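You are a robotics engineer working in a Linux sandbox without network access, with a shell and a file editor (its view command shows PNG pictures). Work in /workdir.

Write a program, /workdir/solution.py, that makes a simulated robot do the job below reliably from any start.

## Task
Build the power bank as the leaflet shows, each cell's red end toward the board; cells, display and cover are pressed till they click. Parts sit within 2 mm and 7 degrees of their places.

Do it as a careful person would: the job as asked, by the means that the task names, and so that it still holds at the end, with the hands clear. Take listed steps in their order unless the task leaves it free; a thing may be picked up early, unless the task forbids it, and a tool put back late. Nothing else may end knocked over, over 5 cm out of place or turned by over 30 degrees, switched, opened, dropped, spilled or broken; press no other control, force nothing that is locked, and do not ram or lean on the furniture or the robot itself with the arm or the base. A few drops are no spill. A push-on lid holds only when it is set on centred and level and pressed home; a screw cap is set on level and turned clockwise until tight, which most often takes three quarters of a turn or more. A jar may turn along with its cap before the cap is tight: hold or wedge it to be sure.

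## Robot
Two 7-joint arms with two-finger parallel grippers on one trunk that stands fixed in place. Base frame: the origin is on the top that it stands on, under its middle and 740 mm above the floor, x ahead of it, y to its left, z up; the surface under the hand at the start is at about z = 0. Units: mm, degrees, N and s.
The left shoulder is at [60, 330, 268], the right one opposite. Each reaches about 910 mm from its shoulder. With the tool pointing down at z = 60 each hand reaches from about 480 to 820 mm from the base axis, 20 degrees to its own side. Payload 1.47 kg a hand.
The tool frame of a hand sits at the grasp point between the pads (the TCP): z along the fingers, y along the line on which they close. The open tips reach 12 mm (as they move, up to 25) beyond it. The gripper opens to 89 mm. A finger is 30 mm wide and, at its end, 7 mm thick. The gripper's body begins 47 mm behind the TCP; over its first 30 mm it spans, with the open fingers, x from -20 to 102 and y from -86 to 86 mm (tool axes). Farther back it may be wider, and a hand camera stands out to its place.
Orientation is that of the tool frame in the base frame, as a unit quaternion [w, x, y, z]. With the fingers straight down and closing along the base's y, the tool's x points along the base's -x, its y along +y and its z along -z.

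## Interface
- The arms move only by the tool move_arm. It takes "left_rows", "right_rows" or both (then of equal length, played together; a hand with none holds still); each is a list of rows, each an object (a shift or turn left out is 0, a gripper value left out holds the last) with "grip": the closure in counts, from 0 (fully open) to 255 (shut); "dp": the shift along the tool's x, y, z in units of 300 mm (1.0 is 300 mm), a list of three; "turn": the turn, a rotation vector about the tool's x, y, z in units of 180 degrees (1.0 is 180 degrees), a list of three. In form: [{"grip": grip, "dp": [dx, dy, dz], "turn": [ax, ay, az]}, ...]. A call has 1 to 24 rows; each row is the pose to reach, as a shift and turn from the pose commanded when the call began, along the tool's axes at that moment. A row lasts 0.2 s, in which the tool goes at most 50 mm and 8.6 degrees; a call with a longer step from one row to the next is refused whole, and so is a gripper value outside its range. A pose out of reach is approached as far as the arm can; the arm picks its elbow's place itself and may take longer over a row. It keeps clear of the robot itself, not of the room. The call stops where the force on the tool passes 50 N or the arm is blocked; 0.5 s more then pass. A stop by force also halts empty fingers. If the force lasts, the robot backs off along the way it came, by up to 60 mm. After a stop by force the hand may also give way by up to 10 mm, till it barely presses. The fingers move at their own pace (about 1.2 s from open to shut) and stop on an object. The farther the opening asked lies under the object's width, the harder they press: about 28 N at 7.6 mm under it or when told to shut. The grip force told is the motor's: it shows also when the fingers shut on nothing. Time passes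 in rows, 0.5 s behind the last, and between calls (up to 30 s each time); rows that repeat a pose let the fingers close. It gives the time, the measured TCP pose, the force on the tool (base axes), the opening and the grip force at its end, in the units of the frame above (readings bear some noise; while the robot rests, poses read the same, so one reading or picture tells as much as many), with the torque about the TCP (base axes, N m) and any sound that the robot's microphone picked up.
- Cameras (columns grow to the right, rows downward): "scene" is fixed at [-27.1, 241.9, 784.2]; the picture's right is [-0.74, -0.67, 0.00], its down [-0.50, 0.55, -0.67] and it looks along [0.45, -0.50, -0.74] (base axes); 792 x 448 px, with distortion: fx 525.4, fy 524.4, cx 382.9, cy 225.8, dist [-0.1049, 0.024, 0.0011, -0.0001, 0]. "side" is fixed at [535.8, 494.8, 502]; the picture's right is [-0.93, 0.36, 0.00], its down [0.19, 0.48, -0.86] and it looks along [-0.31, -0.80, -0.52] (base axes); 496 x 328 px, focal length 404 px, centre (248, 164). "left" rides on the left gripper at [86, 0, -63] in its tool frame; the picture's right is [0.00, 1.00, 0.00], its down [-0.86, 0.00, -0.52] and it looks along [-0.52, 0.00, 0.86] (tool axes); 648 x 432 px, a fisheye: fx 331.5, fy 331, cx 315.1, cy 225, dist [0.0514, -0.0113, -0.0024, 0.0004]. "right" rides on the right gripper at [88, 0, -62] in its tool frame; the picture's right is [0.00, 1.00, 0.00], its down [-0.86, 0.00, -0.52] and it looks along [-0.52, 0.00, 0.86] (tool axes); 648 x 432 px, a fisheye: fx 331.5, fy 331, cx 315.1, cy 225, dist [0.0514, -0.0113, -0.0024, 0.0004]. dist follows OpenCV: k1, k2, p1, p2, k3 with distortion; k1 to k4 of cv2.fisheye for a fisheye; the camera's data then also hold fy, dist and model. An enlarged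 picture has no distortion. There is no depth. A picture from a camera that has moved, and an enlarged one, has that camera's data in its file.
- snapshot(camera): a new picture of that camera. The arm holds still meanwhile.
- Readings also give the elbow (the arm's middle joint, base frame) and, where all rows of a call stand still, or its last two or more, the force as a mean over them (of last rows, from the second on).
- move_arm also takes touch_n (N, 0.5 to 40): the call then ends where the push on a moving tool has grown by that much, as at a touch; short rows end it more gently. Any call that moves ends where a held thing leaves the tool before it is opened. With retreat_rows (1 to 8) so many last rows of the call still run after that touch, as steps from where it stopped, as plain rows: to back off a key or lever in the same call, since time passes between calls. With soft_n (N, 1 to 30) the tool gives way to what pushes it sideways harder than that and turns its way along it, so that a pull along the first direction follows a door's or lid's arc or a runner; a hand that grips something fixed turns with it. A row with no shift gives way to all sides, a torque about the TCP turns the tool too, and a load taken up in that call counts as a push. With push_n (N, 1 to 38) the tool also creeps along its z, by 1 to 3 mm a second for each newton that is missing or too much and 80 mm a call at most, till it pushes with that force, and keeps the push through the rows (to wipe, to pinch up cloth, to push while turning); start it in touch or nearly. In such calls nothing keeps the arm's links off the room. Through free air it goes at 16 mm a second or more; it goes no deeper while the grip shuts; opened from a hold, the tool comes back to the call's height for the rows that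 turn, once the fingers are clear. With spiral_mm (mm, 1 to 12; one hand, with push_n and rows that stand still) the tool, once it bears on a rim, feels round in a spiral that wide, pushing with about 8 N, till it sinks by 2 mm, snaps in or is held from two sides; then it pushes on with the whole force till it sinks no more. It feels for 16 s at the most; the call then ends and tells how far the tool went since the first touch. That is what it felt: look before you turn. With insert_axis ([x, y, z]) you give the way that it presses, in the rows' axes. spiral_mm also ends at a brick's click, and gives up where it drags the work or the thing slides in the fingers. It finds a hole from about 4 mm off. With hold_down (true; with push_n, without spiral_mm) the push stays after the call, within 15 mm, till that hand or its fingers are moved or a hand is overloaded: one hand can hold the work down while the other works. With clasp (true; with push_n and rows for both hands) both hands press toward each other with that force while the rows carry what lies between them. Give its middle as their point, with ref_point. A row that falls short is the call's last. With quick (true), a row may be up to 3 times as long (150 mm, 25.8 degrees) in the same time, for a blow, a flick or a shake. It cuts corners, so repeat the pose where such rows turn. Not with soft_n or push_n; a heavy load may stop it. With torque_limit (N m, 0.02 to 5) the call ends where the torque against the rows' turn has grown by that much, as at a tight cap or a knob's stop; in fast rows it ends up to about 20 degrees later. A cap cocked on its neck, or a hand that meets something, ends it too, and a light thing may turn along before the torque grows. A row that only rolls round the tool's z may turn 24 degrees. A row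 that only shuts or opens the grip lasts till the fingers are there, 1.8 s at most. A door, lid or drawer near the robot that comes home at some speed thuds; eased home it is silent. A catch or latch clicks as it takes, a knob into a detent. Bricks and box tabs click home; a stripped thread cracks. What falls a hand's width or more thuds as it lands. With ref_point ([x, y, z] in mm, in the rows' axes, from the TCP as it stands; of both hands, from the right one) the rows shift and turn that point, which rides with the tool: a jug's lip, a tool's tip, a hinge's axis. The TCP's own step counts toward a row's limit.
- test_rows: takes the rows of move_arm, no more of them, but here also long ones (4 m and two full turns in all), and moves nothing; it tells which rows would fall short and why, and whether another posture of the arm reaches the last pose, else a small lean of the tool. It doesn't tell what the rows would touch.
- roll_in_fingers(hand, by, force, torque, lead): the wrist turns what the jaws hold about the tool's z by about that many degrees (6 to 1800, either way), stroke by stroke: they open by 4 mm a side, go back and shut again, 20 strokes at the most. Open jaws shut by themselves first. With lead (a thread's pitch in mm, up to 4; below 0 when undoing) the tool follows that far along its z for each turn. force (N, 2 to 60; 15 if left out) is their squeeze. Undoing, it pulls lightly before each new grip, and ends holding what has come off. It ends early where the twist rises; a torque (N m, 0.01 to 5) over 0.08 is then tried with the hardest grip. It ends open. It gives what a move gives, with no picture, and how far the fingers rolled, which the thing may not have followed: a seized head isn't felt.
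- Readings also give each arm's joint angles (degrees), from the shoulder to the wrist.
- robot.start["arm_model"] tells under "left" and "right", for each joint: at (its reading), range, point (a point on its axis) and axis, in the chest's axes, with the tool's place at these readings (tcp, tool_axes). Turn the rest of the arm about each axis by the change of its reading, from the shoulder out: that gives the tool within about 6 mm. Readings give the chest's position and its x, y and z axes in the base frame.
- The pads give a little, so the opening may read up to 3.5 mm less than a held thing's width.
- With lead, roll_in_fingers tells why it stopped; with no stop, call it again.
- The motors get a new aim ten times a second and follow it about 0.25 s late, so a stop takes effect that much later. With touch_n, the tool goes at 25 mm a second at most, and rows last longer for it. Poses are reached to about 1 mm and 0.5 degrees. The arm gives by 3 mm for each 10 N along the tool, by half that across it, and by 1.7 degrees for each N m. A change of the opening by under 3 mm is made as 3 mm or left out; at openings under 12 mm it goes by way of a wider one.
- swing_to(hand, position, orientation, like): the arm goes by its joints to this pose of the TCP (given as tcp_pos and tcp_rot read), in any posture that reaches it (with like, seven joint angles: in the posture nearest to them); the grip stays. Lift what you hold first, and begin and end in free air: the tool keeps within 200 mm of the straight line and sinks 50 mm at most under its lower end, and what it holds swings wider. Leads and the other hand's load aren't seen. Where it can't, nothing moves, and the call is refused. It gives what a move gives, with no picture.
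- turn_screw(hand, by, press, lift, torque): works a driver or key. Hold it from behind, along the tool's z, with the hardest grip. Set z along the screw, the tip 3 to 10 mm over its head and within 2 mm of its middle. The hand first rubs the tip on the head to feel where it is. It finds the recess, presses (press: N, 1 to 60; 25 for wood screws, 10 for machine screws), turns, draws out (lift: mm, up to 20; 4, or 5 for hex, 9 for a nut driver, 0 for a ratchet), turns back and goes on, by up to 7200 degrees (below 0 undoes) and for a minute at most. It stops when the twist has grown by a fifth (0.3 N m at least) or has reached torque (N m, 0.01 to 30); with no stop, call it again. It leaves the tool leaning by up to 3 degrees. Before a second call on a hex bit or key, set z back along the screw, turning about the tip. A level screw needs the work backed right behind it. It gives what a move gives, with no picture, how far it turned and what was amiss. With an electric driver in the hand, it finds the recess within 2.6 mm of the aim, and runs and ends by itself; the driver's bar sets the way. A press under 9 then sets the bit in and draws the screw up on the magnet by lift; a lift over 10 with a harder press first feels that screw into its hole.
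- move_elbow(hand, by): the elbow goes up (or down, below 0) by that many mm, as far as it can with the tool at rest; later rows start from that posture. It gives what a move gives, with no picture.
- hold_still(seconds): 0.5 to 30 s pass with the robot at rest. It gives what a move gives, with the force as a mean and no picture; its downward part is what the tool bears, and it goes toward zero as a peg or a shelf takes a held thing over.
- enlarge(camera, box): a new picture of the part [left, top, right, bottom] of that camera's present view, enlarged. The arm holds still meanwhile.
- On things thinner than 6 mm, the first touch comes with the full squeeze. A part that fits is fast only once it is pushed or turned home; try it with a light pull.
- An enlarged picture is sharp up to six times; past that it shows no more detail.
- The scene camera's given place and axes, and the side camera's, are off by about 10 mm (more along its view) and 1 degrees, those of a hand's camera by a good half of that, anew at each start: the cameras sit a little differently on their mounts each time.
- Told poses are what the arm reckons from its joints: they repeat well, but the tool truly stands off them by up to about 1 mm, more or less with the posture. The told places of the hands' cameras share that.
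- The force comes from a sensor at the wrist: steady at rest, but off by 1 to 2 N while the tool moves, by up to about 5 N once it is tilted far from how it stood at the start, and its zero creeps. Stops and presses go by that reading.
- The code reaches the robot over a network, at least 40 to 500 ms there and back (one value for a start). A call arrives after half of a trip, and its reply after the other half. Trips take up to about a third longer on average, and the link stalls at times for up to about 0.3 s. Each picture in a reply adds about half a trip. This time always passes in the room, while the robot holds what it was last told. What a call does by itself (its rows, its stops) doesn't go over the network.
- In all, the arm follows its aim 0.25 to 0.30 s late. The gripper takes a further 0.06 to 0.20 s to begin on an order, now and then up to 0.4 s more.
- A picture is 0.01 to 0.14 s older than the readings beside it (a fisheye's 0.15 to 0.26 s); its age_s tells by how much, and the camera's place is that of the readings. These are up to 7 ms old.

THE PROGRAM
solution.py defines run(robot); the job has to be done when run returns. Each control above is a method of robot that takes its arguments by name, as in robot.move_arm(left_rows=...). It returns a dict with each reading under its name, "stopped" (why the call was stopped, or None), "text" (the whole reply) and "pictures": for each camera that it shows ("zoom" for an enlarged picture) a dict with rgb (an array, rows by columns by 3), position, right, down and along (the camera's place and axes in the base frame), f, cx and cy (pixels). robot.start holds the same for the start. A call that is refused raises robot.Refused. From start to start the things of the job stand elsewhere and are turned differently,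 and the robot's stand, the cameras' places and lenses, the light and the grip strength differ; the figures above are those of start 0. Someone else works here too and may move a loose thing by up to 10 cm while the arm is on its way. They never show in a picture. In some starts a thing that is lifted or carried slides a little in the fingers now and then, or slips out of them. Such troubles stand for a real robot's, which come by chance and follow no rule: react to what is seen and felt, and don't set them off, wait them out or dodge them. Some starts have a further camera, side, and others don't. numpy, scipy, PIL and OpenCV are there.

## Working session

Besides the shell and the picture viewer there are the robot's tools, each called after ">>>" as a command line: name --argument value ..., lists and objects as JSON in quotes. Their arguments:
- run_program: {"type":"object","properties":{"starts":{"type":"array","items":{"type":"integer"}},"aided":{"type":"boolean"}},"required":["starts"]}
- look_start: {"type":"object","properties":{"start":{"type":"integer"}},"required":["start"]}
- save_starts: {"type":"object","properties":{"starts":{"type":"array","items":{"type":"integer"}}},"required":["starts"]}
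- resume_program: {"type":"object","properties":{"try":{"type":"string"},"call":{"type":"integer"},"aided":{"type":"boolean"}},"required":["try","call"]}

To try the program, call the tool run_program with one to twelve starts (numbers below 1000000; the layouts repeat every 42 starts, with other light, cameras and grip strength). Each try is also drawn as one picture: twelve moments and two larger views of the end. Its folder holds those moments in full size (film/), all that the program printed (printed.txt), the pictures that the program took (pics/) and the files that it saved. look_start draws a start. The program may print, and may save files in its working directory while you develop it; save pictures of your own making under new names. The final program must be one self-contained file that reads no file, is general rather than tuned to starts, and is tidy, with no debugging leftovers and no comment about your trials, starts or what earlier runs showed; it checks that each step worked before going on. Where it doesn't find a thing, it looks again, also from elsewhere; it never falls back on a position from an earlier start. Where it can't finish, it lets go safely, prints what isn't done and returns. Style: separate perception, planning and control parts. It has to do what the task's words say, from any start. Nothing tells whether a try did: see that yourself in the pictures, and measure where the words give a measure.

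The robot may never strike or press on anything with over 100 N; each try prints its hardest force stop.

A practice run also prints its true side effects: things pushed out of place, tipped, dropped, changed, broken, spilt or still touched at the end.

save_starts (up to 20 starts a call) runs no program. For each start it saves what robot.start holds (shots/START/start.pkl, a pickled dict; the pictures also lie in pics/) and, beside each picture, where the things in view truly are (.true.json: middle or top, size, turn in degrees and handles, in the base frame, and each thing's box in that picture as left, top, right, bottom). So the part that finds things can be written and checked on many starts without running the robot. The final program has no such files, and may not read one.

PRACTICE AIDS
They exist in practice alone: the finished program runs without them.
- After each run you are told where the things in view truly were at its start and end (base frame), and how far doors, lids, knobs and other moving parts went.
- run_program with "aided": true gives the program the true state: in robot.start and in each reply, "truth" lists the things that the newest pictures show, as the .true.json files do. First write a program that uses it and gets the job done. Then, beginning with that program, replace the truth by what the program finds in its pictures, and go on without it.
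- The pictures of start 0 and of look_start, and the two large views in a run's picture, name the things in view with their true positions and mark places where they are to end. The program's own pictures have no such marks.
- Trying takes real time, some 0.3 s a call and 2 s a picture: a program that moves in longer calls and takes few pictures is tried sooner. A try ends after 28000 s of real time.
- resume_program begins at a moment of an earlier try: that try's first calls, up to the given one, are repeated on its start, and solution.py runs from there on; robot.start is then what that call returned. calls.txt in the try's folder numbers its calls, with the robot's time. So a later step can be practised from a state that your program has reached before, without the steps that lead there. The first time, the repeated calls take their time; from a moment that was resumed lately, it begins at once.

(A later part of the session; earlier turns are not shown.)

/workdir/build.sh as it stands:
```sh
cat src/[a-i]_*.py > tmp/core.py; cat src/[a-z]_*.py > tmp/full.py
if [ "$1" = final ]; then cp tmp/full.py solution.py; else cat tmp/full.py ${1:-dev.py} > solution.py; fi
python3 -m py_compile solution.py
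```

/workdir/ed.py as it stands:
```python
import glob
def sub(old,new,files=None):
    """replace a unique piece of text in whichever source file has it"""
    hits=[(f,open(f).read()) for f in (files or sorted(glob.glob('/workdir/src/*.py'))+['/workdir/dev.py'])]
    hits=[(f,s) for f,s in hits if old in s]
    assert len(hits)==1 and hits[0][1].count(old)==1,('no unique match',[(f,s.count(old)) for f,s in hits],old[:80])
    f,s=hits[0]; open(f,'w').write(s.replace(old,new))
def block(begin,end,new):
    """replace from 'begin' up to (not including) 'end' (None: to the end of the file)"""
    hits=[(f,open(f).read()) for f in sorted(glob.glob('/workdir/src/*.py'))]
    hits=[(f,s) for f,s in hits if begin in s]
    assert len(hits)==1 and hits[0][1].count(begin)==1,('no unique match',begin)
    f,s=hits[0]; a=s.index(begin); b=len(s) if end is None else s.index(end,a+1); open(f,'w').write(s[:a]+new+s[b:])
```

```bash
cd /workdir && cat src/f_arm.py src/g_plan.py
```

```text
# ======================================================================== planning

class Arm:
    """Kinematics of one arm. Joint angles come in batches, one posture a row."""

    def __init__(self, start, side):
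        model = start['arm_model'][side]
        chest = pose(start['chest position'], np.array(start['chest axes']).T)
        points, axes = apply(chest, model['point']), unit(model['axis']) @ chest[:3, :3].T
        tool = chest @ pose(model['tcp'], Rotation.from_matrix(np.array(model['tool_axes']).T).as_matrix())
        self.limits = np.array(model['range'], float)
        self._set_chain(points, axes, tool)
        links = self.links(-np.array([model['at']], float))[0]
        self._set_chain(np.array([apply(link, p) for link, p in zip(links, points)]),
                        np.array([link[:3, :3] @ a for link, a in zip(links, axes)]), links[6] @ tool)
        self.shoulder = self.points[0]
        self.signs = np.sign(self.axes[:, 1] + self.axes[:, 2])

    def _set_chain(self, points, axes, tool):
        self.points, self.axes, self.tool = points, axes, tool
        self._twists = np.zeros((7, 4, 4))
        for twist, p, (x, y, z) in zip(self._twists, points, axes):
            twist[:3, :3] = (0, -z, y), (z, 0, -x), (-y, x, 0)
            twist[:3, 3] = -twist[:3, :3] @ p
        self._squares = self._twists @ self._twists

    def links(self, angles):
        """How each link has moved from where it is when all joints read zero."""
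        a = np.radians(angles)[..., None, None]
        result = np.eye(4) + np.sin(a) * self._twists + (1 - np.cos(a)) * self._squares
        for joint in range(1, 7):
            result[:, joint] = result[:, joint - 1] @ result[:, joint]
        return result

    def tools(self, angles):
        return self.links(angles)[:, 6] @ self.tool

    def step(self, angles, targets, damping=1e-4):
        """One least joint step toward the tool poses, as the arm takes it; and the gaps before it."""
        links = self.links(angles)
        tools = links[:, 6] @ self.tool
        axes = np.einsum('njab,jb->nja', links[..., :3, :3], self.axes)
        points = np.einsum('njab,jb->nja', links[..., :3, :3], self.points) + links[..., :3, 3]
        slopes = np.concatenate([np.cross(axes, tools[:, None, :3, 3] - points) / 300, axes], axis=2)
        turns = Rotation.from_matrix(targets[:, :3, :3] @ tools[:, :3, :3].transpose(0, 2, 1)).as_rotvec()
        gaps = np.c_[(targets[:, :3, 3] - tools[:, :3, 3]) / 300, turns]
        normal = slopes.transpose(0, 2, 1) @ slopes + damping * np.eye(6)
        change = np.degrees(slopes @ np.linalg.solve(normal, gaps[..., None]))[..., 0]
        change *= 30 / np.maximum(np.abs(change).max(axis=1, keepdims=True), 30)
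        return angles + change, 300 * np.linalg.norm(gaps, axis=1)

    def solve(self, seeds, targets, rounds=25):
        """Postures near the seeds that reach the tool poses, and which of them do."""
        angles = np.array(seeds, float)
        targets = np.broadcast_to(targets, (len(angles), 4, 4))
        for _ in range(rounds):
            angles, gaps = self.step(angles, targets, 2e-3)
            angles[:, ::2] = wrap(angles[:, ::2])
        return angles, gaps < 0.5

    def room_to_limits(self, angles):
        return np.minimum(angles - self.limits[:, 0], self.limits[:, 1] - angles).min(axis=-1)

    def follow(self, angles, paths, slack=0.0):
        """The postures along paths of tool poses (path, step, 4, 4), and which paths the arm can keep to."""
        postures, kept = np.empty((*paths.shape[:2], 7)), np.ones(len(paths), bool)
        angles = np.broadcast_to(angles, (len(paths), 7))
        for index in range(paths.shape[1]):
            after, gaps = self.step(self.step(angles, paths[:, index])[0], paths[:, index])
            kept &= (gaps < 7 + slack) & (np.abs(after - angles).max(axis=1) < 22 + slack)
            postures[:, index] = angles = after
        return postures, kept


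def spheres_along(a, b, radius, count):
    return np.c_[np.linspace(a, b, count), np.full(count, radius)]


# Spheres round the links, by link, from the shoulder with all joints at zero.
LINK_SPHERES = {0: spheres_along((0, 0, -250), (0, 0, 0), 54, 7),
                1: np.r_[spheres_along((0, 65, 0), (0, 65, 130), 52, 4), [(0, 0, 170, 50)]],
                2: spheres_along((10, 0, 220), (52, 0, 293), 52, 2),
                3: np.r_[spheres_along((52, -70, 293), (0, -65, 370), 52, 2), [(-25, -20, 430, 52)]],
                4: [(-25, 0, 500, 46), (-25, -35, 570, 44), (-25, -35, 635, 42)],
                5: [(-25, 0, 635, 42), (-63, 0, 645, 46), (-101, 0, 635, 46), (-101, 0, 690, 42)]}
DOWN = np.diag([-1.0, 1.0, -1.0])
OPEN = 89.0
CARRY = 22.0           # how far over its place a part is lifted or brought
APPROACH = (37, 22)    # how far before a grip the hand lines up with it, and begins to feel its way


def tip_reach(width):
    """How far the finger tips reach beyond the TCP; they swing on an arc."""
    return np.sqrt(55 ** 2 - (width / 2 - 9) ** 2) - 30.05


def hand_spheres(width):
    """Points on the fingers and spheres round the rest of the hand, in the tool frame."""
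    half, tip = width / 2, tip_reach(width)
    one_side = [(x, half + y, tip + z, 0) for x in np.linspace(-15, 15, 5) for y, z in ((0, 0), (7, 0))]
    one_side += [(x, half + y, tip - z, 0) for z, thickness in ((5.5, 10), (11, 13), (17, 13), (23, 13))
                 for x in (-15, 15) for y in (0, thickness)]
    one_side += [(x, half + 13, tip - z, 0) for x, z in ((0, 11), (-15, 30), (0, 30), (15, 30))]
    one_side += [(0, half + 17, tip - 48, 17), (0, 39 + 0.37 * width, -36 - 0.33 * width, 18),
                 (0, 24, -72, 33), (0, 10, -115, 39), (95, 11, -66, 15)]
    middle = [(0, 0, -172, 55), (-40, 0, -94, 26), (-40, 0, -112, 26), (94, 0, -83, 24), (62, 0, -105, 20)]
    return np.r_[one_side, np.multiply(one_side, (1, -1, 1, 1)), middle]


def course_of(tool):
    """A tool pose as position, heading and lean (about the base's x and y), which blend well."""
    axis = np.cross((0, 0, -1), tool[:3, 2])
    lean = unit(axis) * np.degrees(np.arctan2(np.linalg.norm(axis), -tool[2, 2]))
    return np.r_[tool[:3, 3], yaw_of(rotvec(-lean) @ tool[:3, :3] @ DOWN), lean[:2]]


def poses_of(courses):
    courses = np.atleast_2d(courses)
    result = np.tile(np.eye(4), (len(courses), 1, 1))
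    result[:, :3, :3] = rotvec(courses[:, [4, 5, 3]] * (1, 1, 0)) @ rotvec(courses[:, [3]] * (0, 0, 1)) @ DOWN
    result[:, :3, 3] = courses[:, :3]
    return result


def path_through(courses, stride=30.0, turn=7.0):
    """Tool poses, one a row, from the first course through the others."""
    steps = [courses[0]]
    for a, b in zip(courses[:-1], courses[1:]):
        count = max(np.linalg.norm((b - a)[:3]) / stride, np.linalg.norm((b - a)[3:]) / turn)
        steps.extend(np.linspace(a, b, int(np.ceil(count - 1e-3)) + 1)[1:])
    return poses_of(np.array(steps))


def courses_through(*tools):
    """The courses of tool poses, each reached from the last by the shorter turn."""
    courses = np.array([course_of(tool) for tool in tools])
    courses[:, 3] = np.unwrap(courses[:, 3], period=360)
    return courses


def straight_path(start, goal, stride=30.0):
    return path_through(courses_through(start, goal), stride)


@dataclass(eq=False)
class Load:
    """What moves with the tool: the fingers' opening and perhaps a part, placed in the tool frame."""
    width: float
    shape: Shape = None
    place: np.ndarray = None

    def spheres(self):
        points = np.zeros((0, 3)) if self.shape is None else apply(self.place, self.shape.outline())
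        return np.r_[hand_spheres(self.width), np.c_[points, np.zeros(len(points))]]


class Room:
    """The bench with its walls, the robot's own stand, the resting arm and the leaflet."""
    SIDE_WALL = -500.0

    def __init__(self, own_base, other_base):
        self.own_base, self.other_base = own_base[:2], other_base[:2]
        self.leaflet = None

    def gap(self, points):
        """Distance of points from all that stands fast, but for the table top and the arm in use."""
        x, y, z = np.moveaxis(points, -1, 0)
        gaps = [y - self.SIDE_WALL - 3,
                np.maximum(np.hypot(x, y) - 62, z - 80),
                box_distance(points, np.eye(4), (-92, -36, 72), (92, 36, 122)),
                segment_distance(points, (0, 0, 110), (-170, 0, 820)) - 28,
                np.linalg.norm(points[..., :2] - self.other_base, axis=-1) - 125,
                np.maximum(self.other_base[1] - 45 - y, 320 - z)]
        if self.leaflet is None:
            return np.min([*gaps, (415 - x + np.maximum(z, 0) * 0.57) * 0.87, 575 - x], axis=0)
        back_wall = self.leaflet.pose[0, 3] + Leaflet.high[1] - 45 * (z > 240)
        return np.min([*gaps, self.leaflet.gap(points) - 6, back_wall - x], axis=0)

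    def base_gap(self, points):
        """Distance of points from the flange of the arm in use."""
        return np.maximum(np.linalg.norm(points[..., :2] - self.own_base, axis=-1) - 68, points[..., 2] - 18)

    def guard_gap(self, points):
        """Distance of points from the room that the arm keeps free round its own foot."""
        return segment_distance(points - np.r_[self.own_base, 0], (16.5, 0, 57), (16.5, 0, 81)) - 71


@dataclass
class Move:
    """One move of a plan: through free air, or straight."""
    goal: np.ndarray
    load: Load
    things: tuple = ()
    free: bool = False


@dataclass
class Beginning:
    """The posture from which a plan begins, and whether the arm has to swing into it first."""
    angles: np.ndarray
    tool: np.ndarray
    swing: bool = False


class Planner:
    """Finds ways on which the arm, the hand and what it holds stay clear of everything."""
    HUB = np.array([335.0, -50.0, 100.0])
    # Spots that a way may go by, each with how much higher it then goes.
    VIAS = ((330, -150, 0), (360, -280, 0), (270, -120, 0), (420, -400, 0), (450, -220, 0), (420, -400, 35))
    SWIVELS = (15, -20, 50, -55, 85)
    JOINT_MARGINS = (7, 7, 7, 4, 7, 7, 8)

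    def __init__(self, arm, room):
        self.arm, self.room = arm, room
        self.owners = np.array([link for link, group in LINK_SPHERES.items() for _ in group])
        spheres = np.concatenate(list(LINK_SPHERES.values()))
        self.centres, self.radii = spheres[:, :3] + arm.shoulder, spheres[:, 3]
        # At the hub the arm can change its posture while the hand stays nearly in place.
        hub = poses_of(np.r_[self.HUB, 180 + self.bearing(self.HUB), 0, 0])
        self.hub = hub[0]
        self.hub_postures = [arm.solve(self.seeds(hub, swivel), hub)[0][0] for swivel in self.SWIVELS]

    def bearing(self, points):
        away = np.asarray(points)[..., :2] - self.arm.shoulder[:2]
        return np.degrees(np.arctan2(away[..., 1], away[..., 0]))

    # ---- clearances; each is a margin that must not fall below zero

    def hand_margins(self, tools, load, things):
        """Margins of the hand's spheres at tool poses (..., 4, 4), and their places."""
        spheres = load.spheres()
        points = spheres[:, :3] @ np.swapaxes(tools[..., :3, :3], -1, -2) + tools[..., None, :3, 3]
        gaps = np.minimum(self.room.gap(points), self.room.base_gap(points))
        hand = np.arange(len(spheres)) < len(hand_spheres(load.width))
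        gaps = np.where(hand, np.minimum(gaps, self.room.guard_gap(points)), gaps)
        low = hand & (points[..., 2] - spheres[:, 3] < 60)
        if low.any():
            near = points[low]
            gaps[low] = np.min([gaps[low], near[:, 2] - 1.2, *(thing.gap(near) - 0.8 for thing in things)], axis=0)
        return gaps - spheres[:, 3] + 8 * ~hand, points

    def margins(self, postures, load, things, slack=0.0):
        """Margins of the hand, the links and the joints in postures (n, 7); the hand gets little of the slack."""
        links = self.arm.links(postures)
        hand, points = self.hand_margins(links[:, 6] @ self.arm.tool, load, things)
        moved = links[:, self.owners]
        centres = np.einsum('nsab,sb->nsa', moved[..., :3, :3], self.centres) + moved[..., :3, 3]
        walls = (self.room.gap(centres) - self.radii - np.where(self.owners <= 3, 22, 8))[:, self.owners > 0]
        inner, outer = self.owners <= 1, self.owners >= 4
        ends = np.concatenate([points, centres[:, outer]], axis=1)
        sizes = np.r_[load.spheres()[:, 3] + 12, self.radii[outer] + np.where(self.owners[outer] == 4, 28, 12)]
        own = np.min([np.linalg.norm(ends - centre[:, None], axis=-1) - radius for centre, radius
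                      in zip(centres[:, inner].swapaxes(0, 1), self.radii[inner])], axis=0) - sizes
        joints = np.minimum(postures - self.arm.limits[:, 0], self.arm.limits[:, 1] - postures) - self.JOINT_MARGINS
        # With the upper arm upright and the elbow bent sideways, the arm's choice can't be foreseen.
        singular = np.hypot(postures[:, [1]], np.abs(postures[:, [2]]) - 90) - 16
        return np.concatenate([hand + slack / 4, *(part + slack for part in (walls, own, joints, singular))], axis=1)

    def first_clear(self, angles, paths, load, things=(), slack=0.0):
        """The first of the paths that is clear and the posture at its end, or None.

        A margin that is short already at the start must not grow shorter."""
        length = max(map(len, paths))
        padded = np.array([path[np.minimum(np.arange(length), len(path) - 1)] for path in paths])
        postures, kept = self.arm.follow(angles, padded, slack)
        kept &= self.arm.room_to_limits(postures).min(axis=1) > 0
        for path, along in zip(itertools.compress(paths, kept), postures[kept]):
            margins = self.margins(along[:len(path)], load, things, slack)
            if np.all(margins >= np.minimum(margins[0], 0) - 0.5):
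                return path, along[-1]
        return None

    # ---- ways through free air

    def lifted(self, tool, load, height):
        spheres = load.spheres()
        lowest = np.min(apply(tool, spheres[:, :3])[:, 2] - spheres[:, 3])
        return course_of(raised(tool, max(0.0, height - lowest)))

    def way(self, angles, start, goal, load, things, slack=0.0):
        """A clear path to the goal: up, across (straight or by the middle of the bench), down."""
        height = max([32.0, *(thing.top + 9 for thing in things)])
        begin, end = course_of(start), course_of(goal)
        a, b = self.lifted(start, load, height), self.lifted(goal, load, height)
        # Where the arm has no room to rise straight up, it rises away from its foot or toward the hub.
        asides = (0, 0), 45 * unit(a[:2] - self.arm.shoulder[:2]), 45 * unit(self.HUB[:2] - a[:2])
        rise = self.first_clear(angles, [path_through([begin, a + np.r_[aside, 0, 0, 0, 0]]) for aside in asides],
                                load, things, slack)
        if rise is None:
            return None
        a[:2] = rise[0][-1, :2, 3]
        short = wrap(b[3] - a[3])
        direct, detours = [], [[] for _ in self.VIAS]
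        for turn in (short, short - np.copysign(360, short)):
            b[3] = end[3] = a[3] + turn
            direct += [[begin, a, *level, b.copy(), end.copy()] for level in ([], [np.r_[b[:2], a[2], b[3:]]])]
            for paths, (*via, more) in zip(detours, self.VIAS):
                for turned, leaned in itertools.product(((0.5, 0.5), (0, 1), (1, 1), (0, 0)), (0, 1)):
                    middle = [np.r_[via, max(a[2], b[2]), a[3] + share * turn, leaned * near[4:]]
                              for share, near in zip(turned, (a, b))]
                    paths.append([begin, *(np.array([a, *middle, b]) + (0, 0, more, 0, 0, 0)), end.copy()])
        for group in (direct, *detours):
            paths = [self.kept_high(path_through(courses), load, height, start, goal) for courses in group]
            found = self.first_clear(angles, paths, load, things, slack)
            if found:
                return found
        return None

    @staticmethod
    def kept_high(path, load, height, start, goal):
        """The path raised wherever a turn of the hand would dip its load, but for over its two ends."""
        spheres = load.spheres()
        lowest = np.min(path[:, 2, :3] @ spheres[:, :3].T + path[:, 2, 3:] - spheres[:, 3], axis=1)
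        away = np.min([np.abs(path - end)[:, :2].max(axis=(1, 2)) for end in (start, goal)], axis=0) > 1e-3
        path[:, 2, 3] += away * np.maximum(height - lowest, 0)
        return path

    def path_for(self, angles, start, move, slack=0.0):
        if move.free:
            return self.way(angles, start, move.goal, move.load, move.things, slack)
        return self.first_clear(angles, [straight_path(start, move.goal, 12.0)], move.load, move.things, slack)

    def rehearse(self, angles, start, moves, slack=0.0):
        """The posture after these moves, made one after the other; None if the arm can't make them."""
        for move in moves:
            found = self.path_for(angles, start, move, slack)
            if found is None:
                return None
            angles, start = found[1], move.goal
        return angles

    # ---- postures

    def seeds(self, tools, swivel):
        """Rough postures for tool poses, with the elbow swung round by so much."""
        bearing = self.bearing(tools[:, :3, 3])
        heading = np.degrees(np.arctan2(-tools[:, 1, 0], -tools[:, 0, 0]))
        angles = np.tile([0.0, 0, swivel, 130, 0, 50, 0], (len(tools), 1))
        angles[:, 0], angles[:, 6] = bearing - swivel, wrap(180 + bearing - heading)
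        return angles * self.arm.signs

    def reachable(self, tools, load):
        """For each tool pose and swivel: whether a clear posture reaches it."""
        result = np.zeros((len(tools), len(self.SWIVELS)), bool)
        for index, swivel in enumerate(self.SWIVELS):
            angles, reached = self.arm.solve(self.seeds(tools, swivel), tools)
            result[:, index] = reached & (self.margins(angles, load, ()).min(axis=1) >= 0)
        return result

    def in_reach(self, tools, load):
        """Those of the tool poses that a clear posture reaches."""
        tools = np.reshape(tools, (-1, 4, 4))
        return tools[self.reachable(tools, load).any(axis=1)] if len(tools) else tools

    def way_out(self, here, move, slack):
        """A posture with the elbow swung round and the tool a little higher, from which a move can be made."""
        tool = raised(here.tool, 30)
        seeds = here.angles + np.outer((30, -30, 55, -55), (-1, 0, 1, 0, 0, 0, 0)) * self.arm.signs
        for angles in itertools.compress(*self.arm.solve(seeds, tool)):
            margins = self.margins(np.linspace(here.angles, angles, 15), move.load, move.things, slack)
            if (20 < np.abs(angles - here.angles).max() < 90 and np.all(margins >= np.minimum(margins[0], 0) - 0.5)
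                    and self.path_for(angles, tool, move)):
                return Beginning(angles, tool, True)
        return None

    def beginnings(self, here, swivels):
        """Where a plan may begin: as the arm stands, or at the hub in one of the given swivels."""
        return [here, *(Beginning(angles, self.hub, True) for angles in itertools.compress(self.hub_postures, swivels))]

    def first_possible(self, here, moves):
        """The beginning and the index of the first of these moves that can be made, else None."""
        swivels = [self.reachable(move.goal[None], move.load)[0] for move in moves]
        for stay in (True, False):
            for index, move in enumerate(moves):
                for begin in self.beginnings(here, swivels[index]) if swivels[index].any() else ():
                    if begin.swing != stay and self.path_for(begin.angles, begin.tool, move):
                        return begin, index
        return None
```

```bash
cd /workdir && grep -E "^  #(11[0-9]|12[0-9]|13[0-9]|16[0-5]) " runs/062_start112/log.txt | cut -c1-200; sed -n '118,125p;160,166p' runs/062_start112/calls.txt
```

```text
  #110 move_arm 2 {}  [347.3 -47.8  60. ] w 0.0 F [-0.3  0.2  0. ]    
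  #111 move_arm 1 {} grip 171 [347.2 -47.8  59.8] w 28.8 F [ 0.4  0.  -0.1]    
  #112 move_arm 10 {}  [ 404.1 -318.6   81.7] w 28.8 F [-0.4  0.   0.1]   [-36 -11  39 153  12  35 -70] 
  #113 move_arm 10 {}  [ 325.7 -225.4   85.6] w 28.8 F [ 0.1  0.1 -0.1]   [-18 -28  44 164  30  41 -77] 
  #114 move_arm 5 {}  [ 259.  -100.7   86.9] w 28.8 F [-0.1 -0.2 -0.1]    
  #115 hold_still 0 {}  [ 259.3 -101.2   86.8] w 28.8 F [ 0.  -0.4 -0.1]    
  #117 move_arm 4 {}  [ 258.8 -100.3   52. ] w 28.8 F [0.1 0.3 0. ]    
  #118 move_arm 9 {'touch_n': 4.0}  [259.8 -99.7  30.3] w 28.8 F [-0.1  0.2  0. ]   [-17 -14  73 162  33  25 -58] 
  #119 move_arm 1 {} grip 228 [259.6 -99.7  30.2] w 18.0 F [0.3 0.3 0.3]    
  #120 move_arm 3 {}  [259.3 -99.6  52.3] w 18.0 F [ 0.1 -0.3 -0.6]    
  #121 move_arm 4 {}  [329.1 -90.3  64.5] w 18.0 F [ 0.   0.1 -0.4]    
  #122 hold_still 0 {}  [328.9 -90.4  64.4] w 18.0 F [-0.2  0.2 -0.5]    
  #125 move_arm 3 {}  [328.9 -90.2  86.5] w 18.0 F [ 0.  -0.3 -0.6]    
  #126 move_arm 1 {}  [331.5 -77.3 112.3] w 18.0 F [ 0.2  0.1 -0.5]    
  #127 hold_still 0 {}  [331.1 -77.3 111.5] w 18.0 F [-0.1 -0.4 -0.2]    
  #129 move_arm 2 {}  [329.6 -90.4  65. ] w 18.0 F [-0.4  0.1 -0.8]    
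  #130 hold_still 0 {}  [329.6 -90.3  65.1] w 18.0 F [-0.2  0.1 -0.5]    
  #133 move_arm 5 {}  [324.3 -78.2 112.3] w 18.0 F [ 0.   0.1 -1. ]    
  #134 hold_still 0 {}  [324.3 -78.  112.1] w 18.0 F [-0.1  0.  -0.8]    
  #136 move_arm 5 {}  [329.2 -91.   65. ] w 18.0 F [ 0.1 -0.1 -0.4]    
  #137 hold_still 0 {}  [329.4 -90.8  65.1] w 18.0 F [-0.1  0.3 -0.4]    
  #160 move_arm 1 {} grip 255 [329.6 -90.7  86.8] w 0.0 F [0.1 0.3 0.2]    
  #161 move_arm 1 {}  [328.4 -92.   66.5] w 0.0 F [0.2 0.  0.2]    
  #162 move_arm 2 {}  [329.  -91.5  57.8] w 0.0 F [-0.1 -0.1  0.2]    
  #163 move_arm 13 {'touch_n': 15}  [329.6 -91.3  47.4] w 0.0 F [-0.3 -0.1  3.2] snap stopped in row 11 (right hand): the force on the tool change [-51 -10  96 151  20  30 -54] 
  #164 move_arm 1 {} grip 0 [328.4 -92.1  46.6] w 88.8 F [ 0.3 -0.4  0.3]    
  #165 move_arm 10 {}  [ 387.9 -210.2  113.3] w 88.8 F [-0.3  0.4  0. ]   [-41 -25  62 149  31  47 -37] 
118 180.2 s move_arm
119 181.7 s move_arm
120 183.1 s move_arm
121 184.8 s move_arm
122 186.0 s hold_still
123 186.2 s enlarge
124 187.3 s enlarge
125 189.1 s move_arm
160 232.6 s move_arm
161 234.3 s move_arm
162 235.5 s move_arm
163 238.4 s move_arm
164 240.5 s move_arm
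165 245.6 s move_arm
166 248.3 s move_arm
```

```bash
cd /workdir && grep -v "  fit" runs/062_start111/log.txt | awk '/no clear way/{c++} {a[NR]=$0} c==1&&!s{s=NR} END{for(i=s-12;i<s+22;i++)print a[i]}' | cut -c1-165; grep -c "no clear way" runs/0[456]*/log.txt | grep -v ":0"
```

```text
  #142 move_arm 4 {}  [245.1 -84.7  52.2] w 28.8 F [0.1 0.1 0.4]    
  #143 move_arm 9 {'touch_n': 4.0}  [245.7 -85.2  29.5] w 28.8 F [-0.2  0.1  0.5]   [  9  -6  47 162  10  23 -10] 
  #144 move_arm 1 {} grip 228 [245.8 -85.2  29.6] w 17.9 F [ 0.1 -0.2  0.5]    
  #145 move_arm 3 {}  [245.7 -85.   52.2] w 17.9 F [ 0.  -0.1 -0.3]    
< fetch 1.4s 
> place cell
  #146 move_arm 10 {}  [282.9 -97.3  62.6] w 17.9 F [-0.3  0.1 -0.1]   [ -3 -14  53 158  21  33  36] 
  #147 move_arm 10 {}  [ 324.4 -111.2   63.9] w 17.9 F [-0.3  0.1 -0.3]   [-22 -12  65 154  20  32  98] 
  #148 move_arm 3 {}  [ 335.4 -114.    64.7] w 17.9 F [-0.2  0.2 -0.1]    
  #149 hold_still 0 {}  [ 335.4 -114.1   64.8] w 17.9 F [-0.2 -0.1 -0.3]    
  #152 move_arm 2 {}  [ 337.  -113.7   49.2] w 17.9 F [ 0.   0.  -0.1]    
  #153 hold_still 0 {}  [ 336.9 -113.9   49.2] w 17.9 F [ 0.1  0.  -0.1]    
!! cell: there is no clear way
  #156 move_arm 3 {}  [ 337.6 -114.1   71.5] w 17.9 F [-0.1 -0.1 -0.4]    
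> review
  #157 move_arm 4 {}  [ 332.5 -127.9  112. ] w 17.9 F [ 0.  -0.2 -0.4]    
  #158 hold_still 0 {}  [ 332.5 -127.8  111.7] w 17.9 F [-0.2  0.  -0.2]    
< review 1.0s 
> place cell
  #160 move_arm 4 {}  [ 337.4 -113.2   63.4] w 17.9 F [-0.1  0.1 -0.3]    
  #161 hold_still 0 {}  [ 337.4 -113.3   63.1] w 17.9 F [-0.1  0.1 -0.4]    
  #164 move_arm 2 {}  [ 336.4 -113.    49.5] w 17.9 F [-0.1  0.1 -0.3]    
  #165 hold_still 0 {}  [ 336.3 -113.3   49.5] w 17.9 F [ 0.   0.  -0.2]    
!! cell: there is no clear way
  #168 move_arm 3 {}  [ 336.4 -113.8   72. ] w 17.9 F [ 0.3  0.  -0.2]    
> review
  #169 move_arm 4 {}  [ 341.4 -127.   111.9] w 17.9 F [-0.1  0.  -0.2]    
  #170 hold_still 0 {}  [ 341.2 -126.8  111.6] w 17.9 F [ 0.  -0.2 -0.5]    
< review 1.0s 
> place cell
  #172 move_arm 4 {}  [ 336.6 -113.3   63.2] w 17.9 F [ 0.   0.2 -0.3]    
  #173 hold_still 0 {}  [ 336.6 -113.5   63.4] w 17.9 F [ 0.2  0.2 -0.2]    
  #176 move_arm 2 {}  [ 336.9 -112.7   49.3] w 17.9 F [-0.1  0.5 -0.4]    
  #177 hold_still 0 {}  [ 337.  -113.    49.3] w 17.9 F [-0.1  0.  -0.2]    
runs/056_start92/log.txt:1
runs/060_start102/log.txt:1
runs/062_start111/log.txt:2
runs/062_start112/log.txt:4
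```

```bash
cd /workdir && grep -v "  fit\|hold_still" runs/062_start110/log.txt | awk '/shut at 58/{c++} {a[NR]=$0} c==1&&!s{s=NR} END{for(i=s;i<s+110;i++)print a[i]}' | grep -v "move_arm [0-9]* {}  " | cut -c1-165
```

```text
!! cell: the fingers shut at 58 mm, not on the cell
> review
  #237 move_arm 1 {} grip 0 [ 369.4 -442.7   49.1] w 88.8 F [-2.4 -0.2  0.6]    
  #241 swing_to 0 {}  [335.3 -50.2 100.1] w 88.8 F [ 0.  -0.3 -0.2]   [ 32  -3  14 143   1  39  -1] [ 30.  -3.  15. 143.   1.  39.  -1.]
< review 2.5s 
> fetch cell
> plan cell(367.1 -483.2 9.7 | 0.0 0.0 15.0)
< plan 0.1s None
> shift cell(367.1 -483.2 9.7 | 0.0 0.0 15.0)
> plan cell(367.1 -483.2 9.7 | 0.0 0.0 15.0)
< plan 4.8s cost 77 open 78.0 swing False (366.2 -465.8 26.9 | 180.0 -50.0 -87.0)
  #247 move_arm 1 {} grip 32 [ 375.3 -436.4  100.8] w 78.0 F [-1.1 -0.1 -0.3]    
> plan cell(367.4 -483.3 9.2 | 0.0 0.0 15.0)
< plan 0.3s cost 77 open 78.0 swing False (366.4 -465.9 26.4 | 180.0 -50.0 -87.0)
  #252 move_arm 9 {'touch_n': 4.0}  [ 366.5 -465.9   27. ] w 78.0 F [-1.9  0.2  0.8]   [ -8  10  10 154 -79  53 160] 
  #253 move_arm 1 {} grip 95 [ 367.5 -464.3   27.9] w 57.1 F [-1.   3.3  2.7]    
  #254 move_arm 1 {} grip 32 [ 366.3 -465.8   26.6] w 78.0 F [-0.9  0.3  0.6]    
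!! cell: the fingers shut at 57 mm, not on the cell
> review
  #256 move_arm 1 {} grip 0 [ 364.9 -439.3   49.4] w 88.8 F [-1.7  0.2  0. ]    
< review 0.7s 
> fetch cell
> plan cell(364.2 -483.0 9.9 | -0.0 1.1 13.9)
< plan 0.1s None
> shift cell(364.2 -483.0 9.9 | -0.0 1.1 13.9)
> plan cell(364.2 -483.0 9.9 | -0.0 1.1 13.9)
< plan 0.8s cost 54 open 76.0 swing False (359.8 -464.1 27.1 | 178.3 -50.0 -74.7)
  #265 move_arm 1 {} grip 37 [ 352.3 -446.4  105.8] w 76.1 F [0.1 0.  0.6]    
> plan cell(364.3 -483.1 9.5 | 0.0 1.1 14.6)
< plan 0.2s None
> plan cell(364.3 -483.1 9.5 | 0.0 1.1 14.6)
< plan 2.3s None
< shift 3.6s 
> plan cell(364.3 -483.1 9.5 | 0.0 1.1 14.6)
< plan 2.1s None
  #273 move_arm 1 {} grip 255 [ 350.6 -423.2   62.1] w 0.0 F [-1.3  0.7  0.6]    
  #275 move_arm 16 {'touch_n': 4.0}  [ 411.6 -470.5   30.1] w 0.0 F [-1.   0.7  0.7]   [-17  11  12 148 -80  46  90] 
  #276 move_arm 9 {'touch_n': 12.0}  [ 394.7 -465.5   29.7] w 0.0 F [-0.7  0.2  0.6]   [-16   9  13 152 -81  46  91] 
!! cell: the cell was out of reach of a grip and was shoved
> review
  #278 move_arm 1 {} grip 0 [ 391.4 -441.8   54.8] w 88.8 F [-1.1  0.2  0.4]    
< review 0.9s 
> fetch cell
> plan cell(347.6 -480.9 9.4 | 0.1 1.1 19.8)
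< plan 0.1s None
> shift cell(347.6 -480.9 9.4 | 0.1 1.1 19.8)
> plan cell(347.6 -480.9 9.4 | 0.1 1.1 19.8)
< plan 1.6s cost 76 open 78.0 swing False (346.0 -466.6 26.6 | 178.3 -50.1 -80.9)
  #284 move_arm 1 {} grip 32 [ 379.3 -442.8  102.2] w 78.0 F [-1.   0.6 -0.8]    
> plan cell(347.6 -481.2 9.1 | 0.1 0.1 19.8)
< plan 0.4s cost 76 open 78.0 swing False (345.7 -466.9 26.4 | 179.7 -49.9 -82.0)
  #289 move_arm 9 {'touch_n': 4.0}  [ 346.  -466.9   27.1] w 78.0 F [-1.7  0.5  0.6]   [-14   6  14 160 -86  51 161] 
  #290 move_arm 1 {} grip 95 [ 347.3 -464.1   28.8] w 58.3 F [-1.4  5.5  6.1]    
  #291 move_arm 1 {} grip 32 [ 347.7 -462.5   29.5] w 78.0 F [-1.7 -0.1  0.4]    
!! cell: the fingers shut at 58 mm, not on the cell
> review
  #293 move_arm 1 {} grip 0 [ 342.2 -440.    48.9] w 88.8 F [-1.6  0.   0.7]    
< review 0.7s 
> fetch cell
> plan cell(345.2 -480.6 9.3 | 0.1 0.1 21.2)
< plan 0.1s None
> shift cell(345.2 -480.6 9.3 | 0.1 0.1 21.2)
> plan cell(345.2 -480.6 9.3 | 0.1 0.1 21.2)
< plan 4.4s cost 78 open 78.0 swing False (342.1 -461.4 26.6 | 179.8 -49.9 -80.6)
  #300 move_arm 1 {} grip 32 [ 357.1 -442.5  105.4] w 78.0 F [-0.2  0.2 -0.2]    
> plan cell(345.0 -480.3 9.3 | 0.1 0.1 21.3)
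< plan 0.4s cost 77 open 78.0 swing False (342.3 -463.1 26.6 | 179.8 -49.9 -80.5)
  #307 move_arm 9 {'touch_n': 4.0}  [ 342.5 -463.1   26.8] w 78.0 F [-1.6 -0.3  0.3]   [-41   7  41 161 -88  54 161] 
  #308 move_arm 1 {} grip 95 [ 343.6 -461.8   27.8] w 57.6 F [-1.3  3.9  4. ]    
  #309 move_arm 1 {} grip 32 [ 343.5 -460.9   28.2] w 77.3 F [-2.   0.2  0.6]    
!! cell: the fingers shut at 58 mm, not on the cell
> review
```

```bash
cd /workdir && sed -n '108,175p;365,410p' src/b_parts.py; grep -v "  fit\|hold_still" runs/062_start110/log.txt | awk '/shut at 58/{c++} {a[NR]=$0} c==3&&!s{s=NR} END{for(i=s;i<s+30;i++)print a[i]}' | grep -v "move_arm [0-9]* {}  " | cut -c1-165
```

```text
    rolls: tuple = (0,)
    skews: tuple = (0,)
    pitch: float = 30
    cost: float = 0.0
    plays: tuple = ((5.5, 0), (2.7, 7))    # how far the open fingers may pass from the part, each with its cost


def cramped_holds(x, y, z):
    """Ways to take a small block that reaches so far from its frame, for where the fingers have little room."""
    return tuple(Hold(turn, 2 * half, (max(z - 5, 2.6), z - 3.5), tuple(length * np.array((0, 0.4, -0.4, 0.8, -0.8))),
                      pitch=50, cost=23, plays=(*Hold.plays, (1.4, 20)))
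                 for turn, half, length in ((0, y, x), (90, x, y)))


class Shape:
    """A kind of thing: its box, its edges as seen from an eye, and the walls that hide them."""
    name, low, high, walls, holds = '', (0, 0, 0), (0, 0, 0), (), ()
    patches = ()    # how it looks from afar; the first patch is the one that is sought first
    ground = ()     # patches of what lies round it at its usual place
    level = 1.5     # about how high its frame is when it lies on the bench
    spread = (6, 6, 4, 1.5, 1.5, 10)    # how far off a guess of its pose may be, along and about each axis
    settled = (6, 6, 4, 0.01, 0.01, 10)    # the same if it lies flat
    tolerance = 0.25    # how far an edge in a picture may be from its place
    evidence = 0.6      # the share of its edges that must be there for it to count as seen
    twin = None     # a pose, in its own frame, in which it looks much the same
    yaws, vagueness = (-180, 180), 12    # the turns in which it is sought, and how far off that may leave them
    rolls = (0,)    # turns about its x that make no difference to it
    proud = 0.0     # how far over its seat it rests before the click
    drop = 1.5      # how far over that it may be let go
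    presses = ()    # the forces with which it is pressed home, one after the other
    play = (1.6, 1.6, 3.0, 7, 7, 5)    # how far off its seat it may rest, along and about each axis
    fallen = ()     # its shapes when it has fallen on another face; from afar they all look like the first
    tips = ()       # of such a shape: turns about its y from which it tips onto a face nearer to the upright

    def edges(self, eye):
        raise NotImplementedError

    def gap(self, points):
        return box_distance(points, np.eye(4), self.low, self.high)

    def outline(self):
        return corners(self.low, self.high)

    def solids(self):
        """Boxes that hide what is behind the thing."""
        return [(self.low, self.high)]

    def has_colours(self, sample, eye):
        """Whether the colours in view, which sample(points) gives, may be its own."""
        return True

    def tipped(self):
        """The poses from which it tips onto the spot where it lay."""
        turned = [pose(rotation=rot('y', angle)) for angle in self.tips]
        pivots = [min(apply(place, self.outline()), key=lambda corner: corner[2]) for place in turned]
        return [shifted(place, (-np.sign(angle) * self.high[0] - x, 0, self.drop - z))
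                for angle, place, (x, _, z) in zip(self.tips, turned, pivots)]

    @property
    def middle(self):
        return (np.array(self.low) + self.high) / 2


class Case(Shape):
    name, low, high = 'case', (-88.8, -23.5, 0), (88.8, 23.5, 13)
    settled, vagueness = (3, 3, 0.4, 0.2, 0.2, 3), 4
    RIM, DIVIDER, FLOOR = 9.8, 11.9, 2.0
    BAYS, LANES = (-20.8, 50.0), (-11.05, 11.05)
        return reddish(mark).sum() >= 0.6 * len(mark) and grey.sum() >= 0.7 * len(rest)


class Cell(Shape):
    name, low, high = 'cell', (-32.5, -9.2, -9.2), (32.5, 9.2, 9.2)
    RADIUS = 9.2
    holds = (Hold(0, 18.4, (-4.5, -3.0), (0, 8, -8, 16, -16, 23, -23), (0, 8, -8, 15, -15), pitch=50),
             Hold(90, 65, (-4.5,), (0, 5, -5, 9, -9, 12, -12, 14, -14), skews=(0, 12, -12), pitch=50, cost=18),
             Hold(0, 18.4, (-4.5,), (0, 12, -12, 22, -22), skews=(15, -15, 30, -30, 42, -42), pitch=50))
    rolls, proud, drop, level = (0, 8, -8, 15, -15), 7.3, 7.0, 10.5
    spread, play, presses = (6, 6, 4, 0.01, 4, 10), (3.5, 3.5, 3.6, 180, 7, 6), (15, 23, 32)
    patches = (patch('red', (-29, -25), (-4, 4), 5, (2, 3)), patch('purple', (-17, 0), (-5, 5), 4),
               patch('purple', (8, 27), (-5, 5), 4), patch('!purple', (-12, 28), (-14, 14), 0, (5, 2)))

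    def gap(self, points):
        return np.maximum(np.abs(points[..., 0]) - 32.5, np.hypot(points[..., 1], points[..., 2]) - self.RADIUS)

    def solids(self):
        return [((-31.4, -y, -z), (31.4, y, z)) for y, z in ((8.55, 2.5), (6.3, 6.3), (2.5, 8.55))]

    def has_colours(self, sample, eye):
        """The end toward -x is the red one."""
        arc = np.arctan2(eye[2], eye[1]) + np.radians((-35, -15, 15, 35))
        ends = [sample([(sign * x, 9 * np.cos(angle), 9 * np.sin(angle)) for x in (24.5, 26.5) for angle in arc])
                @ (1, 0, -1) for sign in (-1, 1)]
        return min(map(len, ends)) < 2 or np.median(ends[0]) > np.median(ends[1])

    def edges(self, eye):
        bearing = np.arctan2(eye[2], eye[1])
        half = np.arccos(min(1.0, self.RADIUS / max(np.hypot(eye[1], eye[2]), 1e-6)))
        arc = bearing + np.radians(np.linspace(-65, 65, 25))
        pieces = [ring(-22.0, 9.1, arc, 1, 0, RED_NOT_PURPLE)]
        for sign, rim, pole, colour in ((-1, (-31.6, 8.85), (-32.05, 4.5), RED),
                                        (1, (32.2, 8.55), (32.5, 6.45), MAGENTA)):
            out = np.array([0, np.cos(bearing + sign * half), np.sin(bearing + sign * half)])
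            pieces.append(line(9.05 * out + (-27, 0, 0), 9.05 * out + (31, 0, 0), out, MAGENTA, 1.2))
            if sign * eye[0] > 34:
                pieces.append(ring(*rim, arc + np.pi, 0, 1, MAGENTA))
            else:
                pieces.append(ring(*rim, arc, sign, 0, MAGENTA))
            if sign * eye[0] > 32 + 0.5 * np.hypot(eye[1], eye[2]):
                pieces.append(ring(*pole, np.radians(np.arange(0, 360, 10)), 0, -1, colour))
        return Edges.join(pieces)


class Cover(Shape):
!! cell: the fingers shut at 58 mm, not on the cell
> review
  #311 move_arm 1 {} grip 0 [ 338.2 -436.8   49.4] w 88.8 F [-1.6 -0.2  0.7]    
< review 0.1s 
> fetch cell
> plan cell(345.0 -480.3 9.3 | 0.1 0.1 21.3)
< plan 0.1s None
> shift cell(345.0 -480.3 9.3 | 0.1 0.1 21.3)
> plan cell(345.0 -480.3 9.3 | 0.1 0.1 21.3)
< plan 4.3s None
< shift 4.3s 
> plan cell(345.0 -480.3 9.3 | 0.1 0.1 21.3)
< plan 1.5s cost 71 open 78.0 swing False (343.0 -467.3 27.1 | -179.8 39.9 99.5)
  #312 move_arm 1 {} grip 32 [ 338.2 -436.8   49.3] w 78.0 F [-1.7  0.2  0.7]    
> plan cell(341.8 -481.6 8.9 | 0.1 0.1 21.1)
< plan 0.4s cost 66 open 78.0 swing False (339.5 -467.2 26.8 | -179.8 29.9 99.2)
  #319 move_arm 9 {'touch_n': 4.0}  [ 339.4 -467.3   26.3] w 78.0 F [-0.8  0.2  0.4]   [-30  -3  12 163 -79  26 -43] 
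  #320 move_arm 1 {} grip 95 [ 339.4 -467.6   26.6] w 66.5 F [-0.9  0.2  1.3]    
< fetch 7.7s 
> place cell
```

```bash
cd /workdir && grep -v "hold_still" runs/062_start114/log.txt | grep -v "move_arm [0-9]* {}  " | awk '/lies askew/{c++} {a[NR]=$0} c==1&&!s{s=NR} END{for(i=s-22;i<s+75;i++)print a[i]}' | grep -v "refit_held cell span [25]\|refit case" | cut -c1-165
```

```text
  fit p43 refit_held cell span 10 q 0.67 n 207 (277.6 -36.6 49.3 | 0.1 -1.9 -11.2) d [-0.9 -0.5  0.4  0.  -0.3 -0.5]
  fit p45 refit_held cell span 0 q 0.71 n 207 (278.0 -35.5 34.7 | 0.5 -2.0 -10.7) d [-0.   0.  -0.1 -0.  -0.1  0.2]
  fit p45 refit_held cell span 10 q 0.71 n 207 (278.0 -35.5 34.7 | 0.5 -2.0 -10.7) d [-0.   0.  -0.1 -0.  -0.1  0.2]
  #163 move_arm 3 {'touch_n': 4.0}  [277.8 -35.3  47.1] w 18.0 F [ 0.3  0.  -0.4]    
  #164 move_arm 1 {} grip 189 [277.8 -35.1  47.1] w 23.2 F [ 0.5  0.  -0.1]    
  fit p48 refit cell span 3 q 0.74 n 171 (276.2 -34.9 22.3 | 0.6 -1.8 -12.6) d [-2.2  0.2  2.4  0.   0.  -1.9]
  fit p48 refit cell span 3 q 0.89 n 171 (274.9 -34.6 22.7 | 0.5 1.2 -12.5) d [-3.5  0.3  2.8  0.   2.9 -1.8]
rests_on cell [-3.5  0.3 10.1  0.   2.9 -1.8] False
!! cell: the cell lies askew
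> review
  #169 move_arm 1 {} grip 0 [276.2 -36.1  92.3] w 88.8 F [ 0.3  0.  -0.5]    
  fit p50 refit cell span 3 q 0.80 n 207 (275.9 -34.6 22.4 | 0.5 1.2 -12.7) d [ 0.9  0.3 -0.3 -0.  -0.  -0.3]
  fit p50 refit cell span 3 q 0.75 n 207 (275.8 -34.6 22.4 | 0.5 0.8 -12.7) d [ 0.9  0.3 -0.3  0.  -0.3 -0.3]
< review 1.0s 
rests_on cell [-3.6  1.  10.6 -0.1  2.9 -2. ] False
> fetch cell
> plan cell(275.9 -34.6 22.4 | 0.5 1.2 -12.7)
< plan 0.2s cost 13 open 29.4 swing False (276.9 -31.9 44.1 | -172.5 -1.2 167.3)
  #174 move_arm 1 {} grip 171 [262.3 -29.7 112. ] w 29.2 F [ 0.3 -0.2 -0.5]    
  fit p51 refit cell span 3 q 0.82 n 171 (275.5 -34.4 22.6 | 0.5 1.2 -12.7) d [-0.4  0.1  0.2 -0.   0.   0. ]
  fit p51 refit cell span 3 q 0.84 n 171 (275.4 -34.4 22.8 | 0.5 1.3 -12.8) d [-0.5  0.1  0.4  0.   0.1 -0. ]
> plan cell(275.5 -34.4 22.6 | 0.5 1.2 -12.7)
< plan 0.2s cost 13 open 29.4 swing False (276.5 -31.7 44.3 | -172.5 -1.2 167.3)
  #180 move_arm 9 {'touch_n': 4.0}  [276.5 -31.5  44.4] w 29.2 F [0.5 0.  0.3]   [  46    6    8  143   -5   38 -108] 
  #181 move_arm 1 {} grip 228 [276.6 -31.3  44.4] w 18.0 F [0.8 0.  0. ]    
< fetch 0.9s 
> place cell
  fit p53 refit_held cell span 0 q 0.70 n 207 (280.0 -37.1 43.8 | 0.7 -3.5 -10.8) d [ 1.3 -0.3 -2.1  0.  -1.4 -0.4]
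  fit p53 refit_held cell span 10 q 0.70 n 207 (280.0 -37.1 43.8 | 0.7 -3.5 -10.8) d [ 1.3 -0.3 -2.1  0.  -1.4 -0.4]
  fit p55 refit_held cell span 0 q 0.67 n 207 (278.4 -34.8 31.1 | 0.8 -2.2 -10.7) d [ 0.2 -0.  -0.3  0.   0.  -0. ]
  fit p55 refit_held cell span 10 q 0.67 n 207 (278.4 -34.8 31.1 | 0.8 -2.2 -10.7) d [ 0.2 -0.  -0.3  0.   0.  -0. ]
  #192 move_arm 3 {'touch_n': 4.0}  [275.2 -34.1  48.5] w 18.0 F [ 0.2 -0.1 -0.5]    
  #193 move_arm 1 {} grip 189 [275.2 -34.2  48.2] w 22.8 F [ 0.2  0.2 -0.1]    
  fit p58 refit cell span 3 q 0.87 n 171 (274.5 -34.3 23.3 | 0.8 -1.8 -11.2) d [-3.6  0.5  3.5 -0.  -0.  -0.4]
  fit p58 refit cell span 3 q 0.87 n 171 (274.5 -34.3 23.4 | 0.8 -1.7 -11.2) d [-3.7  0.5  3.5 -0.   0.  -0.4]
rests_on cell [-3.6  0.5 10.8 -0.  -0.  -0.4] False
!! cell: the cell lies askew
> review
  #198 move_arm 1 {} grip 0 [275.  -34.4  92.5] w 88.8 F [ 0.4  0.2 -0.2]    
  fit p60 refit cell span 3 q 0.77 n 171 (274.9 -35.1 22.9 | 0.7 -1.8 -10.7) d [ 0.4 -0.7 -0.5  0.  -0.   0.5]
  fit p60 refit cell span 3 q 0.85 n 171 (276.2 -34.8 21.2 | 0.8 -3.0 -11.1) d [ 1.7 -0.2 -2.2 -0.  -1.2  0.1]
< review 0.9s 
rests_on cell [-2.1 -0.3 10.4 -0.4 -0.5 -0.1] True
> press_home cell(276.2 -34.8 21.2 | 0.8 -3.0 -11.1)
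  #203 move_arm 1 {} grip 255 [261.5 -38.2 112.8] w 0.0 F [ 0.3 -0.1 -0.4]    
  #206 move_arm 13 {'touch_n': 15}  [277.6 -34.3  46.3] w 0.0 F [0.4 0.8 0.7] snap stopped in row 12 (right hand): the force on the tool change [  44    1   10  152 
< press_home 0.4s 
> fetch cell
> plan cell(513.1 -305.6 9.7 | -0.0 -0.0 91.8)
< plan 1.3s cost 21 open 23.8 swing False (510.0 -304.9 31.5 | 171.9 9.9 90.4)
  #208 move_arm 1 {} grip 187 [276.1 -35.6  62.9] w 24.0 F [ 0.5 -0.1 -0.5]    
  fit p61 refit cell span 3 q 0.99 n 207 (514.0 -302.7 8.9 | 0.0 -0.0 91.7) d [ 2.8 -1.  -0.8  0.  -0.  -0.1]
> plan cell(514.0 -302.7 8.9 | 0.0 -0.0 91.7)
< plan 0.1s None
> plan cell(514.0 -302.7 8.9 | 0.0 -0.0 91.7)
```

```bash
cd /workdir && cat > tmp/e78.py <<'EOF'
from ed import *
sub("""        singular = np.hypot(postures[:, [1]], np.abs(postures[:, [2]]) - 90) - 16
""", """        singular = np.hypot(postures[:, [1]], np.abs(postures[:, [2]]) - 90) - 16 + slack
""")
EOF
PYTHONPATH=. python3 tmp/e78.py && sh build.sh
```

```text
(no output)
```

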